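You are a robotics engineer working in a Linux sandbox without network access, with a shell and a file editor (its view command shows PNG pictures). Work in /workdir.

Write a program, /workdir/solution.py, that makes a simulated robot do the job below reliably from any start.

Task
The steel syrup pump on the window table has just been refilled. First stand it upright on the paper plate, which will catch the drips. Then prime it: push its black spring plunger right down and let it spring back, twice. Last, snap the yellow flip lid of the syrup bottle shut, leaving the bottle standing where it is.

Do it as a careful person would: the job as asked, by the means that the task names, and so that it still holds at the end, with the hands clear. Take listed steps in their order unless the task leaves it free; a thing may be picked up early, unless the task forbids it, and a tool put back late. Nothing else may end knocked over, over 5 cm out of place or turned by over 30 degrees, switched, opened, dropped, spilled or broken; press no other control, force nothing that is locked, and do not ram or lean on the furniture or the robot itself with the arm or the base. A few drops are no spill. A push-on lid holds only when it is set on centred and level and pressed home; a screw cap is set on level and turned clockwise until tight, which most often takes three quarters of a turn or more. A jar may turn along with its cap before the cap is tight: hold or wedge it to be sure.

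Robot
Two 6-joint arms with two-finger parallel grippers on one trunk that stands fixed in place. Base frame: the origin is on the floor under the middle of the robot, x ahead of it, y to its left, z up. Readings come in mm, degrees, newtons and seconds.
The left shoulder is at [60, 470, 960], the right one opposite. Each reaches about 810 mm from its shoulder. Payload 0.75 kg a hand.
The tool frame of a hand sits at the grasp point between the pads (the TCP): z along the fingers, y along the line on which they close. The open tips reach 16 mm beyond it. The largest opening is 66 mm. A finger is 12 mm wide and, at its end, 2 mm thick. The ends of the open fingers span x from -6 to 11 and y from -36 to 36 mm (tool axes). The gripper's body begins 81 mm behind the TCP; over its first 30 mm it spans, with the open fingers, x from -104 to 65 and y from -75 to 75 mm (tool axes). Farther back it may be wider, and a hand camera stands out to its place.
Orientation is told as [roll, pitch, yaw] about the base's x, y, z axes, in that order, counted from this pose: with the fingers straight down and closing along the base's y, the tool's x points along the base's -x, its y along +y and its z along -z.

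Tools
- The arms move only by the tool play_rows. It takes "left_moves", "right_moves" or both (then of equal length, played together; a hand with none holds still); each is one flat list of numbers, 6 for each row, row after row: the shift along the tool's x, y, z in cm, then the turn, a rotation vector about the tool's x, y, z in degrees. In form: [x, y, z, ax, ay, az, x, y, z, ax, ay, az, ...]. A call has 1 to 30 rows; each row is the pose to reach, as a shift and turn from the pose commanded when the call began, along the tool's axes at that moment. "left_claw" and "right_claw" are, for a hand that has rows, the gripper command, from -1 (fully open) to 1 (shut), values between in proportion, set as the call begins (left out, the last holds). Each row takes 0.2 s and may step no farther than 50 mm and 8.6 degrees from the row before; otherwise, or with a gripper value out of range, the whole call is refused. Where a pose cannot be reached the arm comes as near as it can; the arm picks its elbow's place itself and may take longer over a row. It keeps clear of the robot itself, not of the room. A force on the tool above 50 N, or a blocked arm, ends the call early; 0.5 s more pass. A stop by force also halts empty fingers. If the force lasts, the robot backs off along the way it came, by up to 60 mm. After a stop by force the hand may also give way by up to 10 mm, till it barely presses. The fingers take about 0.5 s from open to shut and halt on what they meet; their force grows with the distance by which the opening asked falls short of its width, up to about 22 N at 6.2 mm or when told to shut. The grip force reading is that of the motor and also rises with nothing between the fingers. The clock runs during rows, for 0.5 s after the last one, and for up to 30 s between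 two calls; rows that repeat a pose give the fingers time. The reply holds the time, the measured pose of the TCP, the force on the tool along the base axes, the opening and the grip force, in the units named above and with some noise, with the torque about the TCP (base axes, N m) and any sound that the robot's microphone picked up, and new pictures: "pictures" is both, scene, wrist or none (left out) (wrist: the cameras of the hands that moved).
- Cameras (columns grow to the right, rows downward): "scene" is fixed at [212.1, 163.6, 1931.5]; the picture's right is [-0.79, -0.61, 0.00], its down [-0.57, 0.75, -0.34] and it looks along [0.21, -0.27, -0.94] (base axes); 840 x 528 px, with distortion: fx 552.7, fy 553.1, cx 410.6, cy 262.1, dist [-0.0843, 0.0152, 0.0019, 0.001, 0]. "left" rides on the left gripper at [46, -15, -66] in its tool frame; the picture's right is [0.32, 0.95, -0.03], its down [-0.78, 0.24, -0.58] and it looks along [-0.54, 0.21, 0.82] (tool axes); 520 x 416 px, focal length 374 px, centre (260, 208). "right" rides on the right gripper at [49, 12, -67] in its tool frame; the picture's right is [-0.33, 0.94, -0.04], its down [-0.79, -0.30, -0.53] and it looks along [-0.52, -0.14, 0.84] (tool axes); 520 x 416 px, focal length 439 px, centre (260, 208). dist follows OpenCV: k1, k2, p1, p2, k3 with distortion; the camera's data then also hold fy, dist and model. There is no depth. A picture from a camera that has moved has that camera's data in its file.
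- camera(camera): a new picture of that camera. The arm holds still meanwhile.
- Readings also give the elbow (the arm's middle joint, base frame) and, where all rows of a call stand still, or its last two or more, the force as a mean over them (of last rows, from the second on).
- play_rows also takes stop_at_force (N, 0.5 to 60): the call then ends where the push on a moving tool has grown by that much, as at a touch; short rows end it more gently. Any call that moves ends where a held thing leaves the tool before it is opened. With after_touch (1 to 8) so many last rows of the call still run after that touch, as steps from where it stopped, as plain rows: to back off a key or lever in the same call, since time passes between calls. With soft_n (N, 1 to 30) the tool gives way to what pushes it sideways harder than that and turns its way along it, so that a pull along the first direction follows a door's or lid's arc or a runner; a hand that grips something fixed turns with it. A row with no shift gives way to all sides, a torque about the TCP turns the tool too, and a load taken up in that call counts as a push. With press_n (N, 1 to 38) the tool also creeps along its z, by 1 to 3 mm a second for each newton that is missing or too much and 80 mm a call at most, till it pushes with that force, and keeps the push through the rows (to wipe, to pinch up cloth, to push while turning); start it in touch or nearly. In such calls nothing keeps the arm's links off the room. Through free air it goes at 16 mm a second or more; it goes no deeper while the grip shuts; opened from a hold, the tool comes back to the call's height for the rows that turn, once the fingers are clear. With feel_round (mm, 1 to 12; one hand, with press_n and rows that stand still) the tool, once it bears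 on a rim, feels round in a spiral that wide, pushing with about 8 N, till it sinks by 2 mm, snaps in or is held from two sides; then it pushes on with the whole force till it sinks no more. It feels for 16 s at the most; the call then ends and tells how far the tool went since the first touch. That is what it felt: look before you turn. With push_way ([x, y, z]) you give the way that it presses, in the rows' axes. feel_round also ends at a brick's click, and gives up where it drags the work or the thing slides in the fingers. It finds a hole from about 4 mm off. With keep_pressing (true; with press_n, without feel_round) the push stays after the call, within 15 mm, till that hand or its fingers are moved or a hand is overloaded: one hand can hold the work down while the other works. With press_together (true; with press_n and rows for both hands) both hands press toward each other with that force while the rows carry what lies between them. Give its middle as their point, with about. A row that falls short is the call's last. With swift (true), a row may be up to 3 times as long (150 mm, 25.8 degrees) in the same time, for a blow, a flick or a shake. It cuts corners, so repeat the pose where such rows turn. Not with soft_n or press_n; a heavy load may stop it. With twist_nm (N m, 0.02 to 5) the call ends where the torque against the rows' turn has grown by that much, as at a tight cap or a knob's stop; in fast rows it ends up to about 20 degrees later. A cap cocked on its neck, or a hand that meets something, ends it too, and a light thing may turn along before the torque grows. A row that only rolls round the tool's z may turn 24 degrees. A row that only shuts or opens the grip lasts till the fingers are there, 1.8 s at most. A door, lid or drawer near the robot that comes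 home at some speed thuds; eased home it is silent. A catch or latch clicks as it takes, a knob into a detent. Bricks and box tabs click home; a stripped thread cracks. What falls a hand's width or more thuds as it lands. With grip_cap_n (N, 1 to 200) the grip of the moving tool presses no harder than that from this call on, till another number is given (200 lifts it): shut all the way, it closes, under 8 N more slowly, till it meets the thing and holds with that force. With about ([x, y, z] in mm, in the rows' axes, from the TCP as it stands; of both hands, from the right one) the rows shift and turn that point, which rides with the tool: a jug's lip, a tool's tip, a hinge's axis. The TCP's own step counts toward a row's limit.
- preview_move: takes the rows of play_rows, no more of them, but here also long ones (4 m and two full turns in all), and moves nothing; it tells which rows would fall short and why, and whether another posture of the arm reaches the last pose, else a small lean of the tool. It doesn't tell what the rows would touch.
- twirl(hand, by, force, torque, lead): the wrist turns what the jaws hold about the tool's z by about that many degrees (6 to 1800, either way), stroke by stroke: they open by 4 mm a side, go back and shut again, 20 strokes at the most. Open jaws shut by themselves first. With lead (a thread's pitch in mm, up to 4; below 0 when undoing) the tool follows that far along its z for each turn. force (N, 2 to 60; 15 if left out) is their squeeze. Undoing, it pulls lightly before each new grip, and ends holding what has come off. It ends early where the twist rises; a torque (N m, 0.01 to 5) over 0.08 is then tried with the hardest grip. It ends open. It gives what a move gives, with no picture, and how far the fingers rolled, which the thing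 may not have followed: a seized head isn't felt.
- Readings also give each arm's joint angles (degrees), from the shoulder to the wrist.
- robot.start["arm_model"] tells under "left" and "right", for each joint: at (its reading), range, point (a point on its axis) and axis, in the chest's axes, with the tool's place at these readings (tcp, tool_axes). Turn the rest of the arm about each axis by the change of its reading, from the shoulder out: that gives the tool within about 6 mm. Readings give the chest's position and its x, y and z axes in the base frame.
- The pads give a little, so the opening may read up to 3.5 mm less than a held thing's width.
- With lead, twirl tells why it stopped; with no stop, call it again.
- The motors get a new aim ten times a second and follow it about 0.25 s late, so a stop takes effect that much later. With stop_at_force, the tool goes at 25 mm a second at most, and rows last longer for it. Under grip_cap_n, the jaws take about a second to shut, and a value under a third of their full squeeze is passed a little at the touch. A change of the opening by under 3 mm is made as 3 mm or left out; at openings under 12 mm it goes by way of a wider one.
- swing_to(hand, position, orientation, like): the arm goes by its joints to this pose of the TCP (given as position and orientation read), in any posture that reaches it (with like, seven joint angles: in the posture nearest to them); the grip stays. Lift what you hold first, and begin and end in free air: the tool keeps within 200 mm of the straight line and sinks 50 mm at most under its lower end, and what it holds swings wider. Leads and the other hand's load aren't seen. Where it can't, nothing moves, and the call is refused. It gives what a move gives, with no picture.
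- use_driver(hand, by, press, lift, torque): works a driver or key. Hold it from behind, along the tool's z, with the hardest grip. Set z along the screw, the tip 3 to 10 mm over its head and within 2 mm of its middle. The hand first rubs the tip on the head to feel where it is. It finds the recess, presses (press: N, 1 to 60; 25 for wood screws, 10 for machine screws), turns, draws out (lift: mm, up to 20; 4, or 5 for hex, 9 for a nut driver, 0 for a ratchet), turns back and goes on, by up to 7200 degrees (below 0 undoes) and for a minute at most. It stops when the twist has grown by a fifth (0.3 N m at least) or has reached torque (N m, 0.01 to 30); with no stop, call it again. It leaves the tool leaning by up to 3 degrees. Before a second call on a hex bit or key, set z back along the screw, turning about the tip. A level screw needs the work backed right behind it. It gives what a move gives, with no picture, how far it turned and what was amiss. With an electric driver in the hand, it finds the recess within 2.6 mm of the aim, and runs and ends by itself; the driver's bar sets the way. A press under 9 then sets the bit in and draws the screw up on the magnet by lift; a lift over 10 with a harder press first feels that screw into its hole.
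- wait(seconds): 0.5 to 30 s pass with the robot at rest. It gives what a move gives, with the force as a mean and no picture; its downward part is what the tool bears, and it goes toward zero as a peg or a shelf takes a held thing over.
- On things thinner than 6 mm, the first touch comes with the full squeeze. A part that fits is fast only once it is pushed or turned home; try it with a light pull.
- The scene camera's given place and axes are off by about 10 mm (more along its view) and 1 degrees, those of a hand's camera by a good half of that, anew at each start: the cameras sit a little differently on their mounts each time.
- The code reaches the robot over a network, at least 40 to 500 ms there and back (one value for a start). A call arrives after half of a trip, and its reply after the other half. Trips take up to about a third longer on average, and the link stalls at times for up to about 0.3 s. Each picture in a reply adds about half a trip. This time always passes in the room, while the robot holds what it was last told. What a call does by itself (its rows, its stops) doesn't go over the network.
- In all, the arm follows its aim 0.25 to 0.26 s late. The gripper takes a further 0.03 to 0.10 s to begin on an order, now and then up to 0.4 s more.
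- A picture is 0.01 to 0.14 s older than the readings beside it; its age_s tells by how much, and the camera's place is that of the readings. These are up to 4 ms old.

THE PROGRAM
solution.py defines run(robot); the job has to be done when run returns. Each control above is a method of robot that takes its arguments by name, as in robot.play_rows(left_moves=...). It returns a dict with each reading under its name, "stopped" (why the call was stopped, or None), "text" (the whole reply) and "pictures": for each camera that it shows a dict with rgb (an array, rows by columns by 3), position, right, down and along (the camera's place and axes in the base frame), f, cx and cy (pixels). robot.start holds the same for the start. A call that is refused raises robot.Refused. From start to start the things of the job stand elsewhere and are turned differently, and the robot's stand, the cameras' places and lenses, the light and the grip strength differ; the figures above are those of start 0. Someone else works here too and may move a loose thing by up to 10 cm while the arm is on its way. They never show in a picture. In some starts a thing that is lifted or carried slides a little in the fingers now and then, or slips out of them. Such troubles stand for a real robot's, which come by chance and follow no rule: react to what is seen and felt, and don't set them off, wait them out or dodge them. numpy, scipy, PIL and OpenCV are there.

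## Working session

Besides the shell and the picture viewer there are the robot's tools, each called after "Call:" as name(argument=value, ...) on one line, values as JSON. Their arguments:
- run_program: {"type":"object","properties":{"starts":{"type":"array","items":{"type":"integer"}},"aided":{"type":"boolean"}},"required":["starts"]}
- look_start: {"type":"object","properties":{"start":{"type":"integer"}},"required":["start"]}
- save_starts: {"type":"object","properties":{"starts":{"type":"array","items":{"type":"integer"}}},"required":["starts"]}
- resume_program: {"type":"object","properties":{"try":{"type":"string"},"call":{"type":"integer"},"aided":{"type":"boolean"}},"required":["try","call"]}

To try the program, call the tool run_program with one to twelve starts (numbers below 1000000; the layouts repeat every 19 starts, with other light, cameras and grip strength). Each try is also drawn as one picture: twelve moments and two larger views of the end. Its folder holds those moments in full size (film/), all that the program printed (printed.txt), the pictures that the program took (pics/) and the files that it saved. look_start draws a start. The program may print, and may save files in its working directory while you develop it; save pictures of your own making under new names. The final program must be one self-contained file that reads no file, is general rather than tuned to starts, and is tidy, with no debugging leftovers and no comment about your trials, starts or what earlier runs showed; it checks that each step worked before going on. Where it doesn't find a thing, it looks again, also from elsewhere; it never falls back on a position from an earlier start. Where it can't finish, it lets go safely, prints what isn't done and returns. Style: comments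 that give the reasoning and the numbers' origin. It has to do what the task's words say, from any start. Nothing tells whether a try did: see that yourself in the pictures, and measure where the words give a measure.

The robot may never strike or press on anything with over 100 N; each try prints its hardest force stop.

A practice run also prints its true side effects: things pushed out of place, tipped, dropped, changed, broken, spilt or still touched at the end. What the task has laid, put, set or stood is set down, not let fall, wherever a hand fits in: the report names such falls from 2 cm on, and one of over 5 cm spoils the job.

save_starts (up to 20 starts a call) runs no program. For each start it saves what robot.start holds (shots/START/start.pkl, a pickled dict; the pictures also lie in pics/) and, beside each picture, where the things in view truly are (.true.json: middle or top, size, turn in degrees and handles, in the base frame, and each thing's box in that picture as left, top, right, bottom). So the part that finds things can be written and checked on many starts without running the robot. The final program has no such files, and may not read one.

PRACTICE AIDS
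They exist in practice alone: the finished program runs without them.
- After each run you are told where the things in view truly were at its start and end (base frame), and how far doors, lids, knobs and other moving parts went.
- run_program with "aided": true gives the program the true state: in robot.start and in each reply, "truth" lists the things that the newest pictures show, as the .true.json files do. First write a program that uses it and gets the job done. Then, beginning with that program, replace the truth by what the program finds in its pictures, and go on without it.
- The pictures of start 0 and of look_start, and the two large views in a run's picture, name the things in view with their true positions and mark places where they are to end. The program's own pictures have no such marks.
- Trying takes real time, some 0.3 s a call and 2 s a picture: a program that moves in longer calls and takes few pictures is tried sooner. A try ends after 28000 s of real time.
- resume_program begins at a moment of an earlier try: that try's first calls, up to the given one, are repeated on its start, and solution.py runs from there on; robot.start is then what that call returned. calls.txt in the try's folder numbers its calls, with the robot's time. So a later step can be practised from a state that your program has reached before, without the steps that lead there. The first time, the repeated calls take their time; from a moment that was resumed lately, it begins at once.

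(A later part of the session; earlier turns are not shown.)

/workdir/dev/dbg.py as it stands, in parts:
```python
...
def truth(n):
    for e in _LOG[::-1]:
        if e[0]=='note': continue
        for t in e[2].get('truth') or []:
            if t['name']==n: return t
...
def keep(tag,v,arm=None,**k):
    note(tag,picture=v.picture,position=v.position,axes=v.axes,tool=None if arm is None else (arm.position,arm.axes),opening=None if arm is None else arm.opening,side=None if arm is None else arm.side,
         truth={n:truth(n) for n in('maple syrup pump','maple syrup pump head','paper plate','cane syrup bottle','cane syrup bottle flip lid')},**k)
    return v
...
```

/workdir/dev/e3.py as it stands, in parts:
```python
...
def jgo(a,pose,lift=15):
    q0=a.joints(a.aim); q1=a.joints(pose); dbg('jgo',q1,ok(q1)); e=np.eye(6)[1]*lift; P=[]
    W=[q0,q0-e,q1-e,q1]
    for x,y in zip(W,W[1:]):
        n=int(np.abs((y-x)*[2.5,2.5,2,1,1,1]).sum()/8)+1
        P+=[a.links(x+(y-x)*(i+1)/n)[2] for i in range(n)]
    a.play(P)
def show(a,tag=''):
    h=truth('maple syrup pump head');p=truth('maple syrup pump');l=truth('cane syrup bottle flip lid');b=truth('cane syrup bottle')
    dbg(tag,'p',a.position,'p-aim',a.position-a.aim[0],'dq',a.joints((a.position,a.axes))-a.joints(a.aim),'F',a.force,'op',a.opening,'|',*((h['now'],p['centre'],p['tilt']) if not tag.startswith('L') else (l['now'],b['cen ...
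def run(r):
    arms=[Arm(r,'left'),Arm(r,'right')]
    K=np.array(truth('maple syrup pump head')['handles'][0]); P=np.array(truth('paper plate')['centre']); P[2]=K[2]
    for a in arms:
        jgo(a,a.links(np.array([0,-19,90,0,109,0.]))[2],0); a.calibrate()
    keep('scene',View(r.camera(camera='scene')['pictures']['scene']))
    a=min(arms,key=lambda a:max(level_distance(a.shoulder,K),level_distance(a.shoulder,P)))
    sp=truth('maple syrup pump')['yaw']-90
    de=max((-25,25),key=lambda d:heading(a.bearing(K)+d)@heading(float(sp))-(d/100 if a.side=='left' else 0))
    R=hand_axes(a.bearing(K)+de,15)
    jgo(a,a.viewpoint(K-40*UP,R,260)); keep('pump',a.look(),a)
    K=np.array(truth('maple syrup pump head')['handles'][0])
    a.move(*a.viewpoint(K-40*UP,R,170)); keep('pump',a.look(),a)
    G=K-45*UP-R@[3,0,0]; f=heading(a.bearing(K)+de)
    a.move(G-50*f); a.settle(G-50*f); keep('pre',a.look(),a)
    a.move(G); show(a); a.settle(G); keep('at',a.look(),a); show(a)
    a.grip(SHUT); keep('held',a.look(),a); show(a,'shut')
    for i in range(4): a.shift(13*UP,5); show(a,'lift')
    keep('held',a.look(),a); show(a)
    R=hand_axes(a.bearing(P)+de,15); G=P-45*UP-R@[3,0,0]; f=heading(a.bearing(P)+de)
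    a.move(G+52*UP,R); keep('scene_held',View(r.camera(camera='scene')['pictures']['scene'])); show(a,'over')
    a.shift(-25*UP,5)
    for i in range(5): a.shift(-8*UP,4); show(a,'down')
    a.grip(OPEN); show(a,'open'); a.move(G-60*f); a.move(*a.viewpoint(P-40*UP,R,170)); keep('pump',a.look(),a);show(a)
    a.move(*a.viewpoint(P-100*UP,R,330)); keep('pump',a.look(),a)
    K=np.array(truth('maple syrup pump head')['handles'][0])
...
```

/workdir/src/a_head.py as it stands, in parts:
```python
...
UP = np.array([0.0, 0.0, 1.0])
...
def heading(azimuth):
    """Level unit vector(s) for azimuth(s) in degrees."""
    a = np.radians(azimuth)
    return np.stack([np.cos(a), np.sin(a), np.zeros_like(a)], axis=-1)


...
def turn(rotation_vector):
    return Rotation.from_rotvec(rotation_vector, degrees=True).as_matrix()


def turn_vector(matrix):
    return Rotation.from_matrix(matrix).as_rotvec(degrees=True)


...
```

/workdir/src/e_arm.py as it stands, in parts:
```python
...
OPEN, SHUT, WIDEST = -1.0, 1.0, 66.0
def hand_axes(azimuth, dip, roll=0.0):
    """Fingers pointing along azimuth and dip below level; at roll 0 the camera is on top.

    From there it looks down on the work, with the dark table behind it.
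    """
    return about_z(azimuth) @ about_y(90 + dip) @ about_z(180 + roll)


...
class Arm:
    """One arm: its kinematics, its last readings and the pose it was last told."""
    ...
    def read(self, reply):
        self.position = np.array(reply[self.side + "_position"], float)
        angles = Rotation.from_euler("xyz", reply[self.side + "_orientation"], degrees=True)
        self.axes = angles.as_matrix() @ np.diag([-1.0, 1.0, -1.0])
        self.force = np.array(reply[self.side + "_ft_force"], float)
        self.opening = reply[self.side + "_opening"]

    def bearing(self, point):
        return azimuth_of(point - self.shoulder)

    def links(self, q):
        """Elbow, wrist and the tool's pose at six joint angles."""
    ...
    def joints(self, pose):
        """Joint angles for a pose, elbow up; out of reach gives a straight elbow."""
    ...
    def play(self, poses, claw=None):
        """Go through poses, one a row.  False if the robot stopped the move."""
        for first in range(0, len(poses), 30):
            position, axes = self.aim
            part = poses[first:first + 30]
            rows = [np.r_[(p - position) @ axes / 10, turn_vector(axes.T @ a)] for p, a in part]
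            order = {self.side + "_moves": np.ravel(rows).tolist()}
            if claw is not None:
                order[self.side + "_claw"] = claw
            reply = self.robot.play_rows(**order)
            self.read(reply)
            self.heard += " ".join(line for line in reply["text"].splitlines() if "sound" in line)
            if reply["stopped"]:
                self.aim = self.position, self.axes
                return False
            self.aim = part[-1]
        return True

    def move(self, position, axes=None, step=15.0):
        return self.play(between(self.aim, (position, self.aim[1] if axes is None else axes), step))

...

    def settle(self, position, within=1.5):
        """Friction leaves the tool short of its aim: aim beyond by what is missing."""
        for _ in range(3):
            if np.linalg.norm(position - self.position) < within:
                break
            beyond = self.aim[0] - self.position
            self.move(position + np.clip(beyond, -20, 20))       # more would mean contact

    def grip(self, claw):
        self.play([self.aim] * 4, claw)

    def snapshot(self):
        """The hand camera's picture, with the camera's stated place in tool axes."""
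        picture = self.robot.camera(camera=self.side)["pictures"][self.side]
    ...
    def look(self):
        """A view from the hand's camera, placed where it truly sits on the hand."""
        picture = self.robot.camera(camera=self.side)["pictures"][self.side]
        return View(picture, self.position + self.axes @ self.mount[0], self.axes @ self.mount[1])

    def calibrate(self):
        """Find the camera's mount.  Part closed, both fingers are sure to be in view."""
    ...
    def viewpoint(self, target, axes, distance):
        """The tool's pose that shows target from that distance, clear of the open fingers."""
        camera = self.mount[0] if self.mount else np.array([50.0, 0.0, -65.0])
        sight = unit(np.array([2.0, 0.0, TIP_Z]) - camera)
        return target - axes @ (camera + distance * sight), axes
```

View /tmp/m.png

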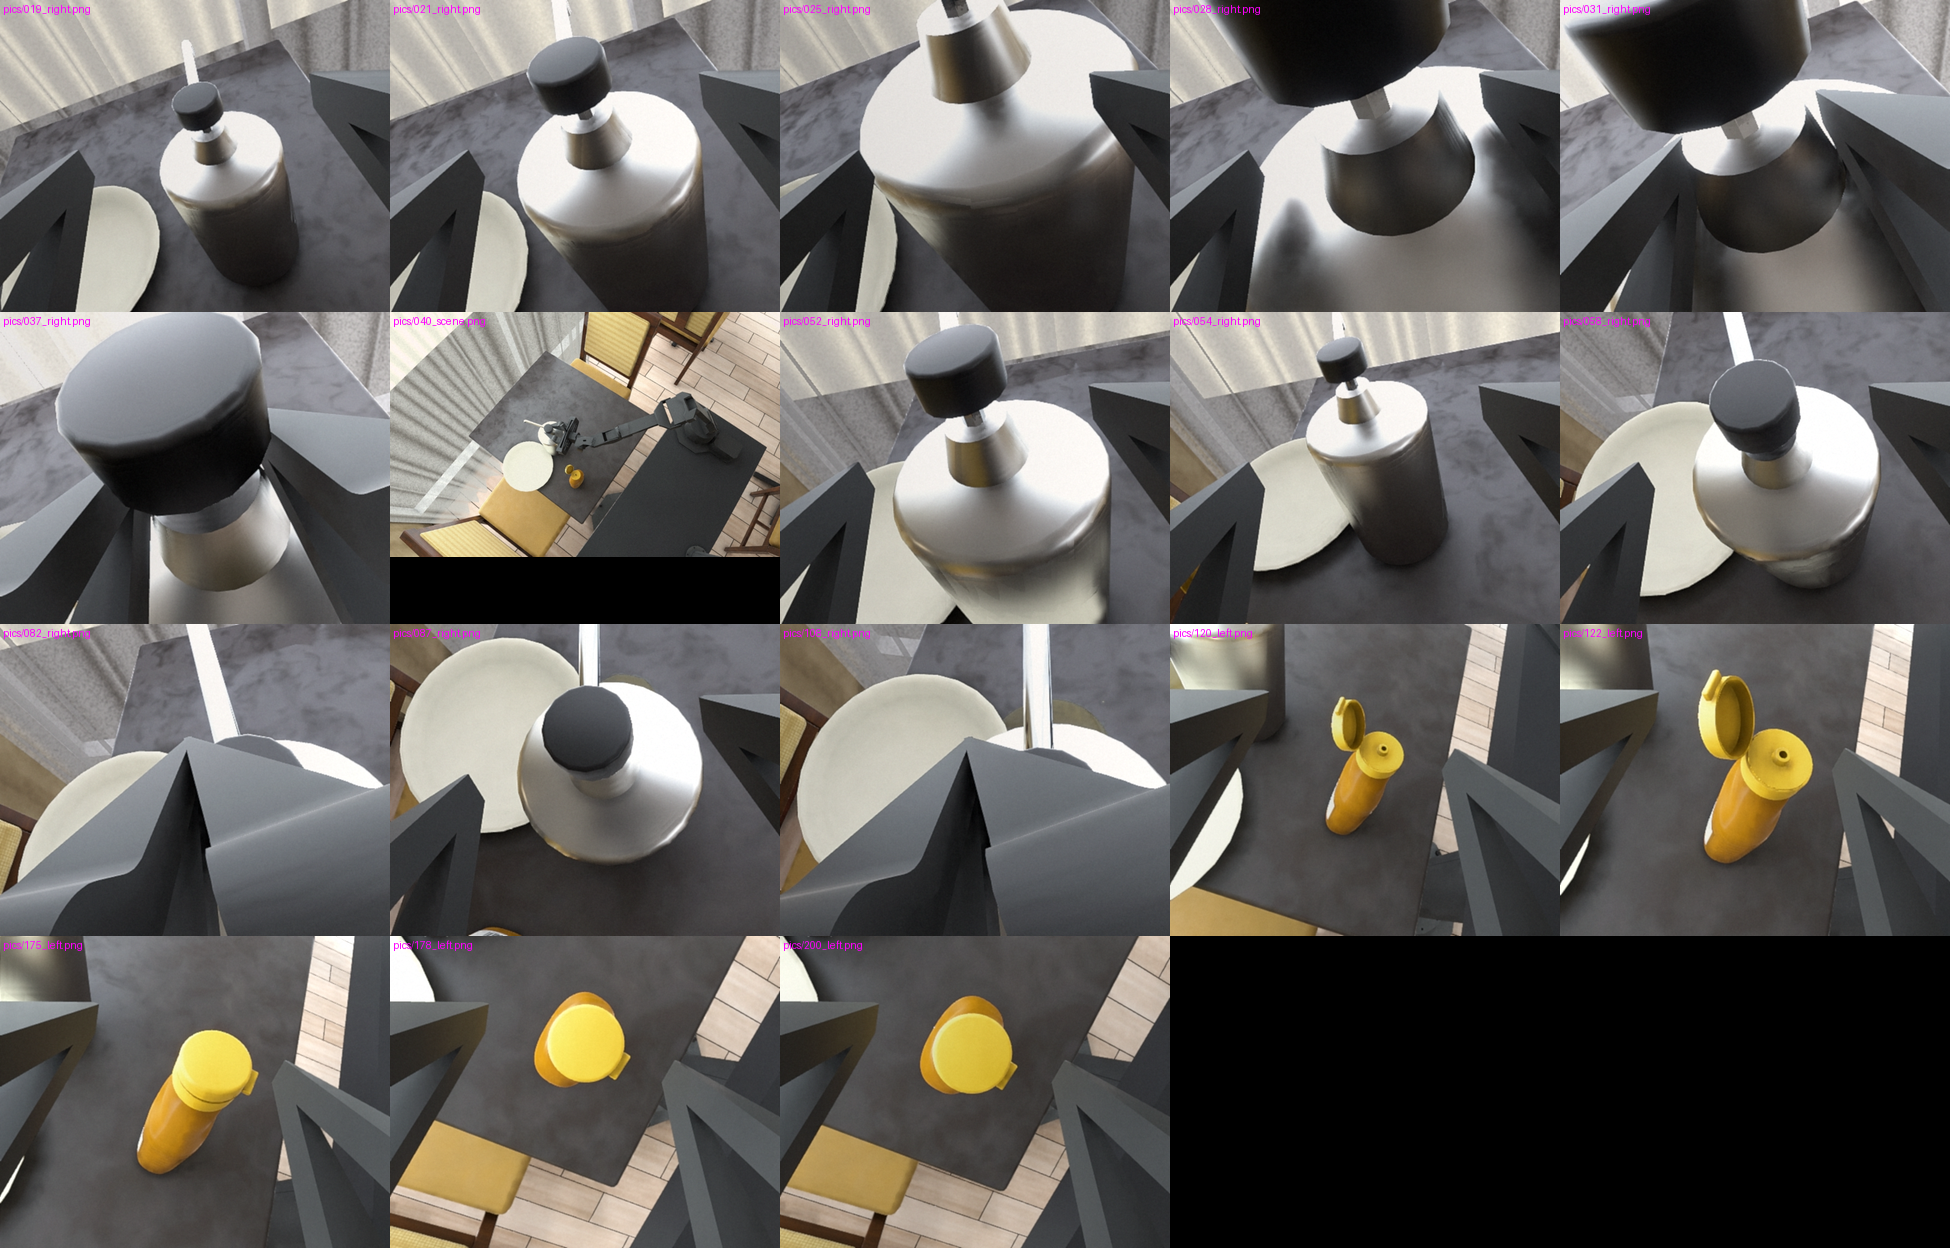

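```bash
cd /workdir && cat > dev/lib.py <<'EOF'
import glob,pickle,os,json,sys
for _f in sorted(glob.glob('/workdir/src/*.py')): exec(compile(open(_f).read(),_f,'exec'))
np.set_printoptions(precision=2,suppress=True,linewidth=200)
class Fake:
    def __init__(s,start): s.start=start
def save(f,im): cv2.imwrite(f,np.ascontiguousarray(im[...,::-1]))
def tile(ims,cols):
    ims=list(ims)+[ims[0]*0]*(-len(ims)%cols)
    return np.vstack([np.hstack(ims[i:i+cols]) for i in range(0,len(ims),cols)])
def jac(a,q):
    p,R=a.links(q)[2]; J=[]
    for d in np.eye(6)*1e-3:
        p2,R2=a.links(q+d)[2]; J.append(np.r_[(p2-p)/1000,np.radians(turn_vector(R2@R.T))]/np.radians(1e-3))
    return np.array(J).T
EOF
cat > dev/k1.py <<'EOF'
exec(open('/workdir/dev/lib.py').read())
D=[]
for run_ in sys.argv[1:]:
    L=pickle.load(open(f'runs/{run_}/log.pkl','rb')); A={s:Arm(Fake(L[0][2]),s) for s in('left','right')}
    for i,(n,k,o) in enumerate(L):
        if n!='play_rows': continue
        for s,a in A.items():
            if s+'_moves' not in k: continue
            r=np.array(k[s+'_moves'][-6:]); a.aim=(a.aim[0]+a.aim[1]@r[:3]*10,a.aim[1]@turn(r[3:])); a.read(o)
            q=a.joints((a.position,a.axes)); tau=jac(a,q).T@np.r_[o[s+'_ft_force'],o[s+'_moment']]
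            qr=np.delete(o[s+'_joint angles'],2)*([-1,1,1,-1,1,-1] if s=='left' else 1)
            D.append((run_,s,o['time_s'],q-a.joints(a.aim),tau,q,qr-q))
sel=[d for d in D if not(d[0].startswith('007') and d[1]=='right' and d[2]>58)]
X=np.array([d[3] for d in sel]);T=np.array([d[4] for d in sel])
for j in range(6):
    c=np.polyfit(T[:,j],X[:,j],1); print(j,'deg/Nm',c,'res',np.std(X[:,j]-np.polyval(c,T[:,j])),'tau pct',np.percentile(T[:,j],[5,25,75,95]))
print(np.abs([d[6] for d in D]).max(0))
for d in D:
    if d[0].startswith('007') and (d[2]<80 or 200<d[2]<215 or d[2]>250): print(d[1][0],d[2],d[3],d[4])
EOF
python3 dev/k1.py 002_start0 003_start0 007_start0
```

```text
0 deg/Nm [ 0.07 -0.04] res 0.3222630078275728 tau pct [-1.33 -0.43  0.8   1.89]
1 deg/Nm [0.24 0.47] res 0.5796715471722046 tau pct [-4.18 -1.72  3.18  4.5 ]
2 deg/Nm [0.13 0.14] res 0.2721810759437628 tau pct [-4.27 -2.7   3.32  5.36]
3 deg/Nm [-0.07  0.51] res 0.6298237438224314 tau pct [-0.82 -0.49  0.63  0.95]
4 deg/Nm [ 0.02 -0.07] res 0.283075242368458 tau pct [-2.41 -0.96  0.65  2.77]
5 deg/Nm [-0.78 -0.01] res 0.7488340611190879 tau pct [-0.08 -0.04  0.05  0.08]
[  0.16   0.14   0.25 180.1   73.91 180.  ]
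l 1.3 [-0.12 -0.09  0.19  0.21  0.3  -0.15] [0.13 0.56 1.98 0.05 1.16 0.04]
l 3.0 [-0.01 -0.16  0.27  0.11 -0.01 -0.08] [-0.36  0.8   3.42 -0.27  1.16 -0.07]
l 5.7 [ 0.01 -0.16  0.27  0.11 -0.01 -0.05] [ 0.11  0.13 -0.15  0.13 -0.18 -0.04]
r 12.5 [-0.58  1.26 -0.41  0.38  0.22 -0.52] [ 0.5   0.22 -3.72  0.28 -2.18  0.08]
r 15.4 [-1.01  0.83 -0.01  0.83  0.09 -0.84] [ 0.26 -0.01 -3.79  0.16 -1.87  0.06]
r 17.1 [-1.02  0.69  0.01  0.83 -0.09 -0.75] [ 0.48  0.11 -3.79  0.36 -1.92  0.06]
r 19.7 [-1.02  0.69  0.01  0.83 -0.09 -0.75] [ 0.01  0.35  0.72  0.04  0.28 -0.04]
r 26.9 [-0.91 -0.89 -0.25  1.02  0.01 -0.21] [-0.21 -1.25 -2.19 -0.72 -0.22  0.06]
r 33.8 [-0.48 -0.77  0.19 -0.18 -0.05  0.96] [-0.15 -1.63 -2.24 -0.71  0.38  0.11]
r 35.8 [ 0.29 -1.01 -0.27  0.27  0.33 -0.16] [ 0.24 -1.9  -1.38 -0.58  0.59 -0.02]
r 38.1 [ 0.02 -0.86  0.93 -0.13  0.12  0.47] [-1.09 -1.04  2.58  1.    1.14  0.07]
r 40.2 [ 0.19 -0.83  0.72  0.25 -0.2   0.1 ] [-0.93 -1.51  2.02  0.86  0.71  0.06]
r 41.2 [ 0.16 -0.73  0.68  0.24  0.09  0.05] [-1.04 -1.79  1.93  0.89  1.08  0.08]
r 43.1 [ 0.28 -0.82  0.67  0.51  0.14  0.23] [-0.66 -1.38  2.13  0.82  0.96  0.13]
r 44.1 [ 0.27 -0.62  0.5   0.43  0.12 -0.08] [-0.75 -1.91  1.38  0.59  1.09  0.05]
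r 46.2 [-0.22 -0.62  0.29  0.51  0.32 -0.45] [-1.45 -1.97  2.18  0.74  1.38 -0.1 ]
r 47.9 [-0.28  0.78  0.38  0.32  0.19  0.52] [-1.33  2.32  3.17  0.94 -0.07  0.04]
r 49.4 [-0.34  2.04  0.44  0.46 -0.17  0.32] [-0.08  6.96  3.85  0.86 -1.89 -0.03]
r 51.3 [-0.33  2.38  0.61  0.33  0.05  0.44] [-0.69  7.58  4.13  0.95 -1.81 -0.09]
r 52.7 [-0.31  3.09  0.89  0.3  -0.15  1.05] [-0.27 10.24  6.31  1.5  -2.44  0.04]
r 56.9 [-0.16  1.63  1.75  1.45  0.23 -0.2 ] [-3.27  7.2   9.82  2.18  2.24 -0.1 ]
r 59.2 [-0.19  0.53 -0.1   2.06 -0.21 -1.84] [-0.62  0.32  1.67  0.44  0.31 -0.  ]
r 60.6 [-0.16  0.03 -0.21  1.46  0.   -1.59] [-0.06 -1.3  -0.65 -0.16  0.02 -0.03]
r 61.9 [-0.29 -0.54 -0.32  0.83 -0.19 -1.68] [-0.43 -4.07 -1.52 -0.42  0.71 -0.15]
r 63.2 [-0.27 -0.99 -0.7   0.97 -0.   -2.15] [-1.28 -5.98 -2.42 -0.55  1.27 -0.11]
r 64.6 [-0.23 -1.5  -0.9   0.58  0.24 -2.12] [-0.97 -7.82 -3.86 -0.99  1.44 -0.22]
r 65.9 [-0.21 -2.02 -1.09  0.26  0.32 -2.11] [-0.89 -9.75 -5.02 -1.22  1.75 -0.19]
r 67.9 [-0.19 -1.98 -1.09  0.25  0.38 -2.31] [-0.98  0.62  1.54  0.33  0.47 -0.07]
r 69.6 [ 0.12  2.09 -0.05 -5.39  3.3   3.99] [ 0.8   0.67 -2.46 -1.07 -1.01 -0.28]
r 71.4 [ 0.23  2.27  2.37 -7.77  3.08  8.07] [ 1.23  3.79 -1.19 -0.56 -1.54 -0.06]
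r 74.3 [ 0.82  2.31  2.81 -6.92  2.97  7.89] [ 1.81  3.38 -1.43 -0.72 -2.31 -0.06]
l 200.7 [ 0.09  1.95  1.06 -0.53 -0.39  1.26] [ 0.18  4.5   3.4   0.75 -0.23 -0.06]
l 201.7 [ 0.08  1.73  0.71 -0.07 -0.33  0.77] [ 0.26  3.47  3.34  0.77  0.04 -0.03]
l 203.0 [ 0.3   1.73 -0.57  0.62  0.09 -0.02] [ 2.07  1.09 -2.93 -0.6  -1.35  0.04]
l 204.0 [ 0.33  2.02 -0.14  0.27  0.03  0.36] [ 1.36  3.18 -0.   -0.02 -0.95 -0.05]
l 204.9 [ 0.19  2.04  0.42  0.27 -0.2   0.32] [ 1.03  4.49  3.38  0.78 -0.3  -0.05]
l 205.8 [ 0.08  1.86  0.55  0.34 -0.23  0.34] [ 0.62  4.42  3.45  0.81 -0.31 -0.03]
l 207.4 [ 0.21  1.5  -0.19  0.63 -0.19 -0.17] [ 3.03  1.83 -2.83 -0.54 -1.84  0.04]
l 208.4 [ 0.25  1.78  0.59  0.04 -0.13  0.64] [ 0.93  3.99  2.04  0.47 -0.48 -0.02]
l 209.3 [ 0.22  1.9   0.76 -0.03 -0.24  0.84] [ 0.58  4.27  3.49  0.8  -0.28 -0.03]
l 210.9 [ 0.24  1.55 -0.29  0.61  0.05 -0.12] [ 2.06  1.58 -3.13 -0.61 -1.54  0.04]
l 212.0 [0.43 1.7  0.49 0.35 0.05 0.41] [ 0.76  3.95  2.44  0.58 -0.45 -0.01]
l 212.9 [0.41 1.61 0.78 0.41 0.09 0.39] [ 0.62  4.37  3.37  0.7  -0.19 -0.09]
l 214.7 [ 0.26  1.1  -0.08  0.36 -0.01  0.32] [ 2.19  0.49 -2.82 -0.53 -1.13  0.05]
l 250.4 [-0.04 -0.48 -0.66  0.71  0.   -0.52] [ 0.45 -7.06 -6.65 -0.42 -1.93  0.03]
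l 251.6 [-0.11 -0.8  -0.95  0.81  0.13 -0.59] [-0.14 -6.67 -5.59 -0.47 -1.3   0.05]
l 252.8 [-0.04 -1.24 -1.19  0.54 -0.1  -0.43] [ -0.08 -10.65  -9.97  -0.87  -3.03   0.04]
l 253.9 [-0.1  -1.64 -1.57  0.61 -0.13 -0.61] [  0.3  -12.29 -11.2   -0.83  -3.37   0.07]
l 255.0 [-0.1  -2.22 -1.6   0.5  -0.26 -0.59] [  0.02 -14.25 -13.47  -1.08  -4.27   0.11]
l 256.2 [-0.11 -2.77 -1.69  0.43 -0.52 -0.62] [  0.46 -16.35 -14.97  -1.09  -4.68   0.13]
l 257.9 [-0.27  0.92  0.93  0.68 -0.54  0.01] [-0.91  2.81  4.29  0.13  1.83  0.08]
l 259.9 [-0.28  0.94  0.73  0.85 -0.31 -0.31] [-1.23  2.67  4.02 -0.01  1.62  0.01]
l 260.8 [-0.29  0.65  0.93  0.88 -0.6  -0.3 ] [-0.61  2.15  4.14  0.27  1.98  0.03]
```

```bash
cd /workdir && python3 - <<'EOF'
s=open('src/e_arm.py').read()
s=s.replace('''self.heard += " ".join(line for line in reply["text"].splitlines() if "sound" in line)''','''self.heard += str(reply.get("heard", ""))''')
s=s.replace('''    def settle(self, position, within=1.5):
        """Friction leaves the tool short of its aim: aim beyond by what is missing."""
        for _ in range(3):
            if np.linalg.norm(position - self.position) < within:
                break
            beyond = self.aim[0] - self.position
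            self.move(position + np.clip(beyond, -20, 20))       # more would mean contact
''','''    def settle(self, position, within=1.5, most=25.0, step=15.0):
        """Friction leaves the tool short of its aim: aim beyond by what is missing."""
        for _ in range(4):
            if np.linalg.norm(position - self.position) < within:
                break
            beyond = self.aim[0] - self.position
            self.move(position + np.clip(beyond, -most, most), step=step)       # more would mean contact
''')
s=s.replace('''        self.play([self.aim] * 4, claw)
''','''        self.play([self.aim] * 4, claw)
        if claw == OPEN:         # on opening, the robot relaxes: its aim becomes where it is
            self.aim = self.position, self.axes
''')
open('src/e_arm.py','w').write(s)
e=open('dev/e3.py').read()
e=e[:e.index("    R=hand_axes(a.bearing(K)+de,15)")]
e=e.replace("'dq',a.joints((a.position,a.axes))-a.joints(a.aim),","").replace("'op',a.opening,","'op',a.opening,[e[2][a.side+'_grip_force'] for e in _LOG if e[0]=='play_rows'][-1],")
e=e.replace("; a.calibrate()","")
e+='''    a.calibrate()
    for dip,depth in((5,40),(20,10)):
        R=hand_axes(a.bearing(K)+de,dip)
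        jgo(a,a.viewpoint(K-40*UP,R,200),15 if dip==5 else 0); keep('pump',a.look(),a)
        K=np.array(truth('maple syrup pump head')['handles'][0])
        G=K-depth*UP-R@[3,0,0]; f=heading(a.bearing(K)+de)
        a.move(G-50*f); a.settle(G-50*f)
        a.move(G); a.settle(G); keep('at',a.look(),a)
        a.grip(SHUT); show(a,'shut')
        for h in(20,40,60,80,60,40): a.settle(G+h*UP,3,70,5); show(a,'lift%d'%h)
        keep('held',a.look(),a)
        a.move(G-10*UP,step=5); show(a,'down')
        a.grip(OPEN); a.move(G-60*f); show(a,'off')
'''
open('dev/e4.py','w').write(e)
EOF
cat src/a_head.py src/b_view.py src/c_fingers.py src/e_arm.py dev/e4.py dev/dbg.py > solution.py
```

```text
(no output)
```

Call:
run_program(starts=[0,13,5], aided=true)

```text
start 0: the program ran to its end; ended at 154 s after 81 calls; force stops 2, the hardest at 50 N; side effects: spilled 18 ml or g; maple pump head was pressed out of turn; something was spilt; the hand isn't clear of maple pump; picture: runs/008_start0/film.png
truly, at the start (base frame, mm): maple syrup pump middle [528.0, -258.0, 873.0], turned 90.0 degrees; paper plate middle [562.0, -27.0, 783.0], turned 119.0 degrees; maple syrup pump head middle [550.0, -258.0, 996.0], slid to -0.0 (shut 0.0, open 13.0); cane syrup bottle flip lid middle [398.0, 43.0, 950.0], turned to 124.0 degrees (shut 0.0, open 150.0); cane syrup bottle middle [366.0, 42.0, 854.0], turned -88.0 degrees
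truly, at the end (base frame, mm): maple syrup pump middle [471.0, -282.0, 873.0], turned 84.0 degrees; paper plate middle [562.0, -27.0, 783.0], turned 119.0 degrees; maple syrup pump head middle [493.0, -284.0, 996.0], slid to -0.0 (shut 0.0, open 13.0); cane syrup bottle flip lid middle [398.0, 43.0, 950.0], turned to 124.1 degrees (shut 0.0, open 150.0); cane syrup bottle middle [366.0, 42.0, 854.0], turned -88.0 degrees; first window table middle [592.0, -121.0, 388.0], turned -88.0 degrees
truly, parts that move: maple syrup pump head slides from 0 (shut) to 13 (open) mm: -0 at the start, -0 to 7.1 on the way, -0 at the end; cane syrup bottle flip lid turns from 0 (shut) to 150 (open) degrees: 124 at the start, 124 to 124.1 on the way, 124.1 at the end
e hardest at 50 N', 'stopped in row 2 (right hand)': 'the arm was blocked; the commanded pose is now the measured one'}
lift20 p [ 495.9 -277.1  995.3] p-aim [0. 0. 0.] F [-1.5 -2.6 -1.6] op 34.7 22.0 | -0.0 [496.0, -274.0, 873.0] 1
   !! 119.2 {'stops so far': '7, the hardest at 50 N'}
   !! 121.5 {'stops so far': '7, the hardest at 50 N'}
   !! 122.8 {'stopped': 'stopped in row 4 (right hand): the arm was blocked; the commanded pose is now the measured one', 'stops so far': '8, the hardest at 50 N', 'stopped in row 4 (right hand)': 'the arm was blocked; the commanded pose is now the measured one'}
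   !! 125.2 {'stops so far': '8, the hardest at 50 N'}
lift40 p [ 493.  -276.4  999.5] p-aim [ -2.    0.6 -34.7] F [  2.    0.9 -30.1] op 34.7 22.2 | -0.0 [491.0, -278.0, 878.0] 3
   !! 128.2 {'stops so far': '8, the hardest at 50 N'}
   !! 129.6 {'stopped': 'stopped in row 3 (right hand): the arm was blocked; the commanded pose is now the measured one', 'stops so far': '9, the hardest at 50 N', 'stopped in row 3 (right hand)': 'the arm was blocked; the commanded pose is now the measured one'}
   !! 131.7 {'stops so far': '9, the hardest at 50 N'}
   !! 133.8 {'stops so far': '9, the hardest at 50 N'}
lift60 p [ 496.7 -274.  1046.9] p-aim [  1.2   4.7 -34.1] F [  3.8   1.7 -29.6] op 35.0 21.9 | -0.0 [496.0, -281.0, 925.0] 5
   !! 135.8 {'stops so far': '9, the hardest at 50 N'}
   !! 136.9 {'stops so far': '9, the hardest at 50 N'}
   !! 138.0 {'stops so far': '9, the hardest at 50 N'}
lift80 p [ 496.6 -276.3 1072. ] p-aim [  6.6  10.1 -49.1] F [ 17.5  13.  -30.8] op 35.0 22.2 | -0.0 [496.0, -285.0, 950.0] 5
   !! 139.6 {'stops so far': '9, the hardest at 50 N'}
lift60 p [ 495.1 -276.8 1057. ] p-aim [  6.8  10.3 -46.3] F [ 36.1  26.3 -17.2] op 35.0 22.3 | -0.0 [495.0, -284.0, 934.0] 5
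   !! 141.8 {'stops so far': '9, the hardest at 50 N'}
   !! 143.1 {'stops so far': '9, the hardest at 50 N'}
   !! 144.3 {'stops so far': '9, the hardest at 50 N'}
lift40 p [ 496.5 -276.7 1032.8] p-aim [ -0.4  11.2 -68.4] F [-17.6 -12.9 -24.1] op 35.0 21.7 | -0.0 [496.0, -284.0, 910.0] 4
   !! 150.1 {'stops so far': '9, the hardest at 50 N'}
down p [ 502.5 -277.9  982.2] p-aim [ 7.5 -0.9 -2. ] F [-2.2 -6.5 30.8] op 32.2 22.1 | 7.1 [495.0, -281.0, 877.0] 5
   !! 151.9 {'stops so far': '9, the hardest at 50 N'}
   !! 153.7 {'stops so far': '9, the hardest at 50 N'}
off p [ 431.4 -272.8  963.2] p-aim [ -3.6   3.  -31. ] F [11.7  9.6 -3.5] op 66.1 0.1 | -0.0 [471.0, -282.0, 873.0] 0

start 13: the program ran to its end; ended at 130 s after 79 calls; force stops 0; side effects: spilled 9 ml or g; something was spilt; the hand isn't clear of maple pump; picture: runs/008_start13/film.png
truly, at the start (base frame, mm): maple syrup pump middle [605.0, -370.0, 860.0], turned 83.0 degrees; paper plate middle [672.0, -159.0, 770.0], turned -78.0 degrees; maple syrup pump head middle [627.0, -373.0, 984.0], slid to -0.0 (shut 0.0, open 13.0); cane syrup bottle flip lid middle [520.0, -66.0, 956.0], turned to 116.8 degrees (shut 0.0, open 150.0); cane syrup bottle middle [487.0, -62.0, 849.0], turned -96.0 degrees
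truly, at the end (base frame, mm): maple syrup pump middle [558.0, -432.0, 861.0], turned 46.0 degrees; paper plate middle [672.0, -159.0, 770.0], turned -78.0 degrees; maple syrup pump head middle [574.0, -447.0, 984.0], slid to -0.0 (shut 0.0, open 13.0); cane syrup bottle flip lid middle [520.0, -66.0, 956.0], turned to 116.9 degrees (shut 0.0, open 150.0); cane syrup bottle middle [487.0, -62.0, 849.0], turned -96.0 degrees; first window table middle [689.0, -254.0, 375.0], turned -96.0 degrees
truly, parts that move: maple syrup pump head slides from 0 (shut) to 13 (open) mm: -0 at the start, -0 to 5.5 on the way, -0 at the end; cane syrup bottle flip lid turns from 0 (shut) to 150 (open) degrees: 116.8 at the start, 116.8 to 116.9 on the way, 116.9 at the end
-394.0, 871.0] 17
jgo [ 30.8  -0.9 120.6 -92.5  42.1 -67.5] True
   !! 88.2 {'stops so far': 5}
   !! 90.1 {'stops so far': 5}
   !! 90.9 {'stops so far': 5}
   !! 91.7 {'stops so far': 5}
   !! 92.5 {'stops so far': 5}
   !! 93.3 {'stops so far': 5}
   !! 94.7 {'stops so far': 5}
   !! 95.5 {'stops so far': 5}
   !! 96.3 {'stops so far': 5}
   !! 97.1 {'stops so far': 5}
   !! 98.8 {'stops so far': 5}
shut p [ 565.5 -418.3  983.1] p-aim [ -2.   11.1 -24.1] F [ 1.1  1.4 -0.2] op 34.4 33.0 | -0.0 [564.0, -424.0, 861.0] 1
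   !! 100.2 {'stops so far': 5}
   !! 101.6 {'stops so far': 5}
   !! 103.2 {'stops so far': 5}
   !! 104.6 {'stopped': 'stopped in row 2 (right hand): the arm was blocked; the commanded pose is now the measured one', 'stops so far': 6, 'stopped in row 2 (right hand)': 'the arm was blocked; the commanded pose is now the measured one'}
lift20 p [ 566.1 -421.6  985.6] p-aim [0. 0. 0.] F [-0.3 -0.8 -0.7] op 34.4 33.2 | -0.0 [564.0, -426.0, 861.0] 0
   !! 106.8 {'stops so far': 6}
   !! 109.0 {'stops so far': 6}
   !! 111.2 {'stopped': 'stopped in row 6 (right hand): the held thing left the tool; the commanded pose is now the measured one', 'stops so far': 6, 'stopped in row 6 (right hand)': 'the held thing left the tool; the commanded pose is now the measured one'}
   !! 113.8 {'stops so far': 6}
lift40 p [ 565.6 -422.8 1031.6] p-aim [ 0.6 -1.1  9.4] F [2.2 1.8 6.2] op 0.0 25.9 | -0.0 [558.0, -431.0, 861.0] 0
   !! 115.0 {'stops so far': 6}
   !! 116.2 {'stops so far': 6}
   !! 117.2 {'stops so far': 6}
lift60 p [ 565.7 -420.9 1039.7] p-aim [  0.4   0.2 -15. ] F [ 0.4 -1.  -9.5] op 0.0 25.7 | -0.0 [558.0, -431.0, 861.0] 0
   !! 118.7 {'stops so far': 6}
lift80 p [ 565.9 -421.2 1062.7] p-aim [  1.3   0.7 -14.5] F [ 0.4 -1.5 -9.1] op 0.0 25.9 | -0.0 [558.0, -431.0, 861.0] 0
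   !! 120.3 {'stops so far': 6}
   !! 121.7 {'stops so far': 6}
   !! 122.7 {'stops so far': 6}
lift60 p [ 564.7 -422.1 1041.7] p-aim [0.2 0.  8.5] F [2.8 1.3 6.8] op 0.0 25.8 | -0.0 [558.0, -431.0, 861.0] 0
   !! 124.1 {'stops so far': 6}
lift40 p [ 565.3 -422.2 1022.1] p-aim [ 0.5 -0.4  8.4] F [2.1 1.1 5.3] op 0.0 26.1 | -0.0 [558.0, -431.0, 861.0] 0
   !! 126.6 {'stops so far': 6}
down p [ 570.4 -421.2 1000.9] p-aim [ 5.4  0.5 28.7] F [ 3.4  1.  15.7] op 0.0 25.7 | 5.5 [558.0, -431.0, 861.0] 0
   !! 128.7 {'stops so far': 6}
   !! 130.3 {'stops so far': 6}
off p [ 505.9 -405.8  944.1] p-aim [ -2.6  -4.2 -38.1] F [13.4  4.5 -4. ] op 65.9 0.1 | -0.0 [558.0, -432.0, 861.0] 0

start 5: the program ran to its end; ended at 139 s after 73 calls; force stops 2, the hardest at 50 N; side effects: spilled 13 ml or g; maple pump head was pressed out of turn; maple pump head is still touched; something was spilt; picture: runs/008_start5/film.png
truly, at the start (base frame, mm): maple syrup pump middle [533.0, -243.0, 867.0], turned 89.0 degrees; paper plate middle [549.0, -13.0, 777.0], turned -71.0 degrees; maple syrup pump head middle [555.0, -244.0, 991.0], slid to -0.0 (shut 0.0, open 13.0); cane syrup bottle flip lid middle [375.0, 42.0, 939.0], turned to 120.0 degrees (shut 0.0, open 150.0); cane syrup bottle middle [345.0, 40.0, 845.0], turned -86.0 degrees
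truly, at the end (base frame, mm): maple syrup pump middle [445.0, -230.0, 867.0], turned 129.0 degrees; paper plate middle [549.0, -13.0, 777.0], turned -71.0 degrees; maple syrup pump head middle [462.0, -216.0, 980.0], slid to 10.6 (shut 0.0, open 13.0); cane syrup bottle flip lid middle [375.0, 42.0, 939.0], turned to 120.0 degrees (shut 0.0, open 150.0); cane syrup bottle middle [345.0, 40.0, 845.0], turned -86.0 degrees; first window table middle [578.0, -113.0, 382.0], turned -86.0 degrees
truly, parts that move: maple syrup pump head slides from 0 (shut) to 13 (open) mm: -0 at the start, -0 to 10.6 on the way, 10.6 at the end; cane syrup bottle flip lid turns from 0 (shut) to 150 (open) degrees: 120 at the start, 120 to 120 on the way, 120 at the end
st at 50 N'}
   !! 111.9 {'stops so far': '6, the hardest at 50 N'}
shut p [ 500.1 -258.6  988.3] p-aim [-0.2  4.7  2.9] F [2.8 6.8 4.2] op 33.1 32.8 | 0.2 [507.0, -261.0, 867.0] 0
   !! 113.3 {'stops so far': '6, the hardest at 50 N'}
   !! 114.7 {'stops so far': '6, the hardest at 50 N'}
   !! 116.2 {'stops so far': '6, the hardest at 50 N'}
   !! 117.6 {'stops so far': '6, the hardest at 50 N'}
lift20 p [ 500.9 -258.3  995.4] p-aim [ -0.7   0.9 -61.9] F [  7.4   7.  -36.3] op 33.1 32.8 | -0.0 [502.0, -268.0, 872.0] 4
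   !! 119.3 {'stopped': 'stopped in row 6 (right hand): the arm was blocked; the commanded pose is now the measured one', 'stops so far': '7, the hardest at 50 N', 'stopped in row 6 (right hand)': 'the arm was blocked; the commanded pose is now the measured one'}
   !! 122.0 {'stopped': 'stopped in row 7 (right hand): the held thing left the tool; the commanded pose is now the measured one', 'stops so far': '7, the hardest at 50 N', 'stopped in row 7 (right hand)': 'the held thing left the tool; the commanded pose is now the measured one'}
   !! 123.1 {'stops so far': '7, the hardest at 50 N'}
   !! 124.3 {'stops so far': '7, the hardest at 50 N'}
lift40 p [ 499.9 -258.8 1025.6] p-aim [  0.5  -0.3 -13.7] F [ 1.2 -1.4 -9. ] op 0.0 24.7 | -0.0 [498.0, -266.0, 867.0] 0
   !! 125.9 {'stops so far': '7, the hardest at 50 N'}
lift60 p [ 499.6 -258.8 1048.2] p-aim [  1.1  -0.1 -13.6] F [ 2.1 -1.2 -8.5] op 0.0 24.6 | -0.0 [498.0, -266.0, 867.0] 0
   !! 127.3 {'stops so far': '7, the hardest at 50 N'}
lift80 p [ 498.7 -258.2 1068.5] p-aim [  0.8   0.7 -13.3] F [ 1.3 -0.7 -8.8] op 0.0 24.6 | -0.0 [498.0, -266.0, 867.0] 0
   !! 129.0 {'stops so far': '7, the hardest at 50 N'}
   !! 130.4 {'stops so far': '7, the hardest at 50 N'}
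   !! 131.4 {'stops so far': '7, the hardest at 50 N'}
lift60 p [ 499.6 -259.3 1046.6] p-aim [-0.   0.6  7.7] F [0.3 3.1 6.6] op 0.0 24.5 | -0.0 [498.0, -266.0, 867.0] 0
   !! 132.8 {'stops so far': '7, the hardest at 50 N'}
lift40 p [ 499.3 -259.7 1029.7] p-aim [ 0.3 -0.1  9.3] F [-0.4  1.4  5.6] op 0.0 24.8 | -0.0 [498.0, -266.0, 867.0] 0
   !! 135.4 {'stops so far': '7, the hardest at 50 N'}
down p [ 501.5 -259.  1001.3] p-aim [ 2.5  0.  23.1] F [-1.6 -0.7 16.5] op 0.0 24.5 | 5.8 [500.0, -265.0, 867.0] 0
   !! 137.3 {'stops so far': '7, the hardest at 50 N'}
   !! 138.9 {'stops so far': '7, the hardest at 50 N'}
off p [ 445.  -257.2  996.1] p-aim [6.  2.5 7.9] F [15.6  7.  19.8] op 66.0 0.0 | 10.6 [445.0, -230.0, 867.0] 0
```

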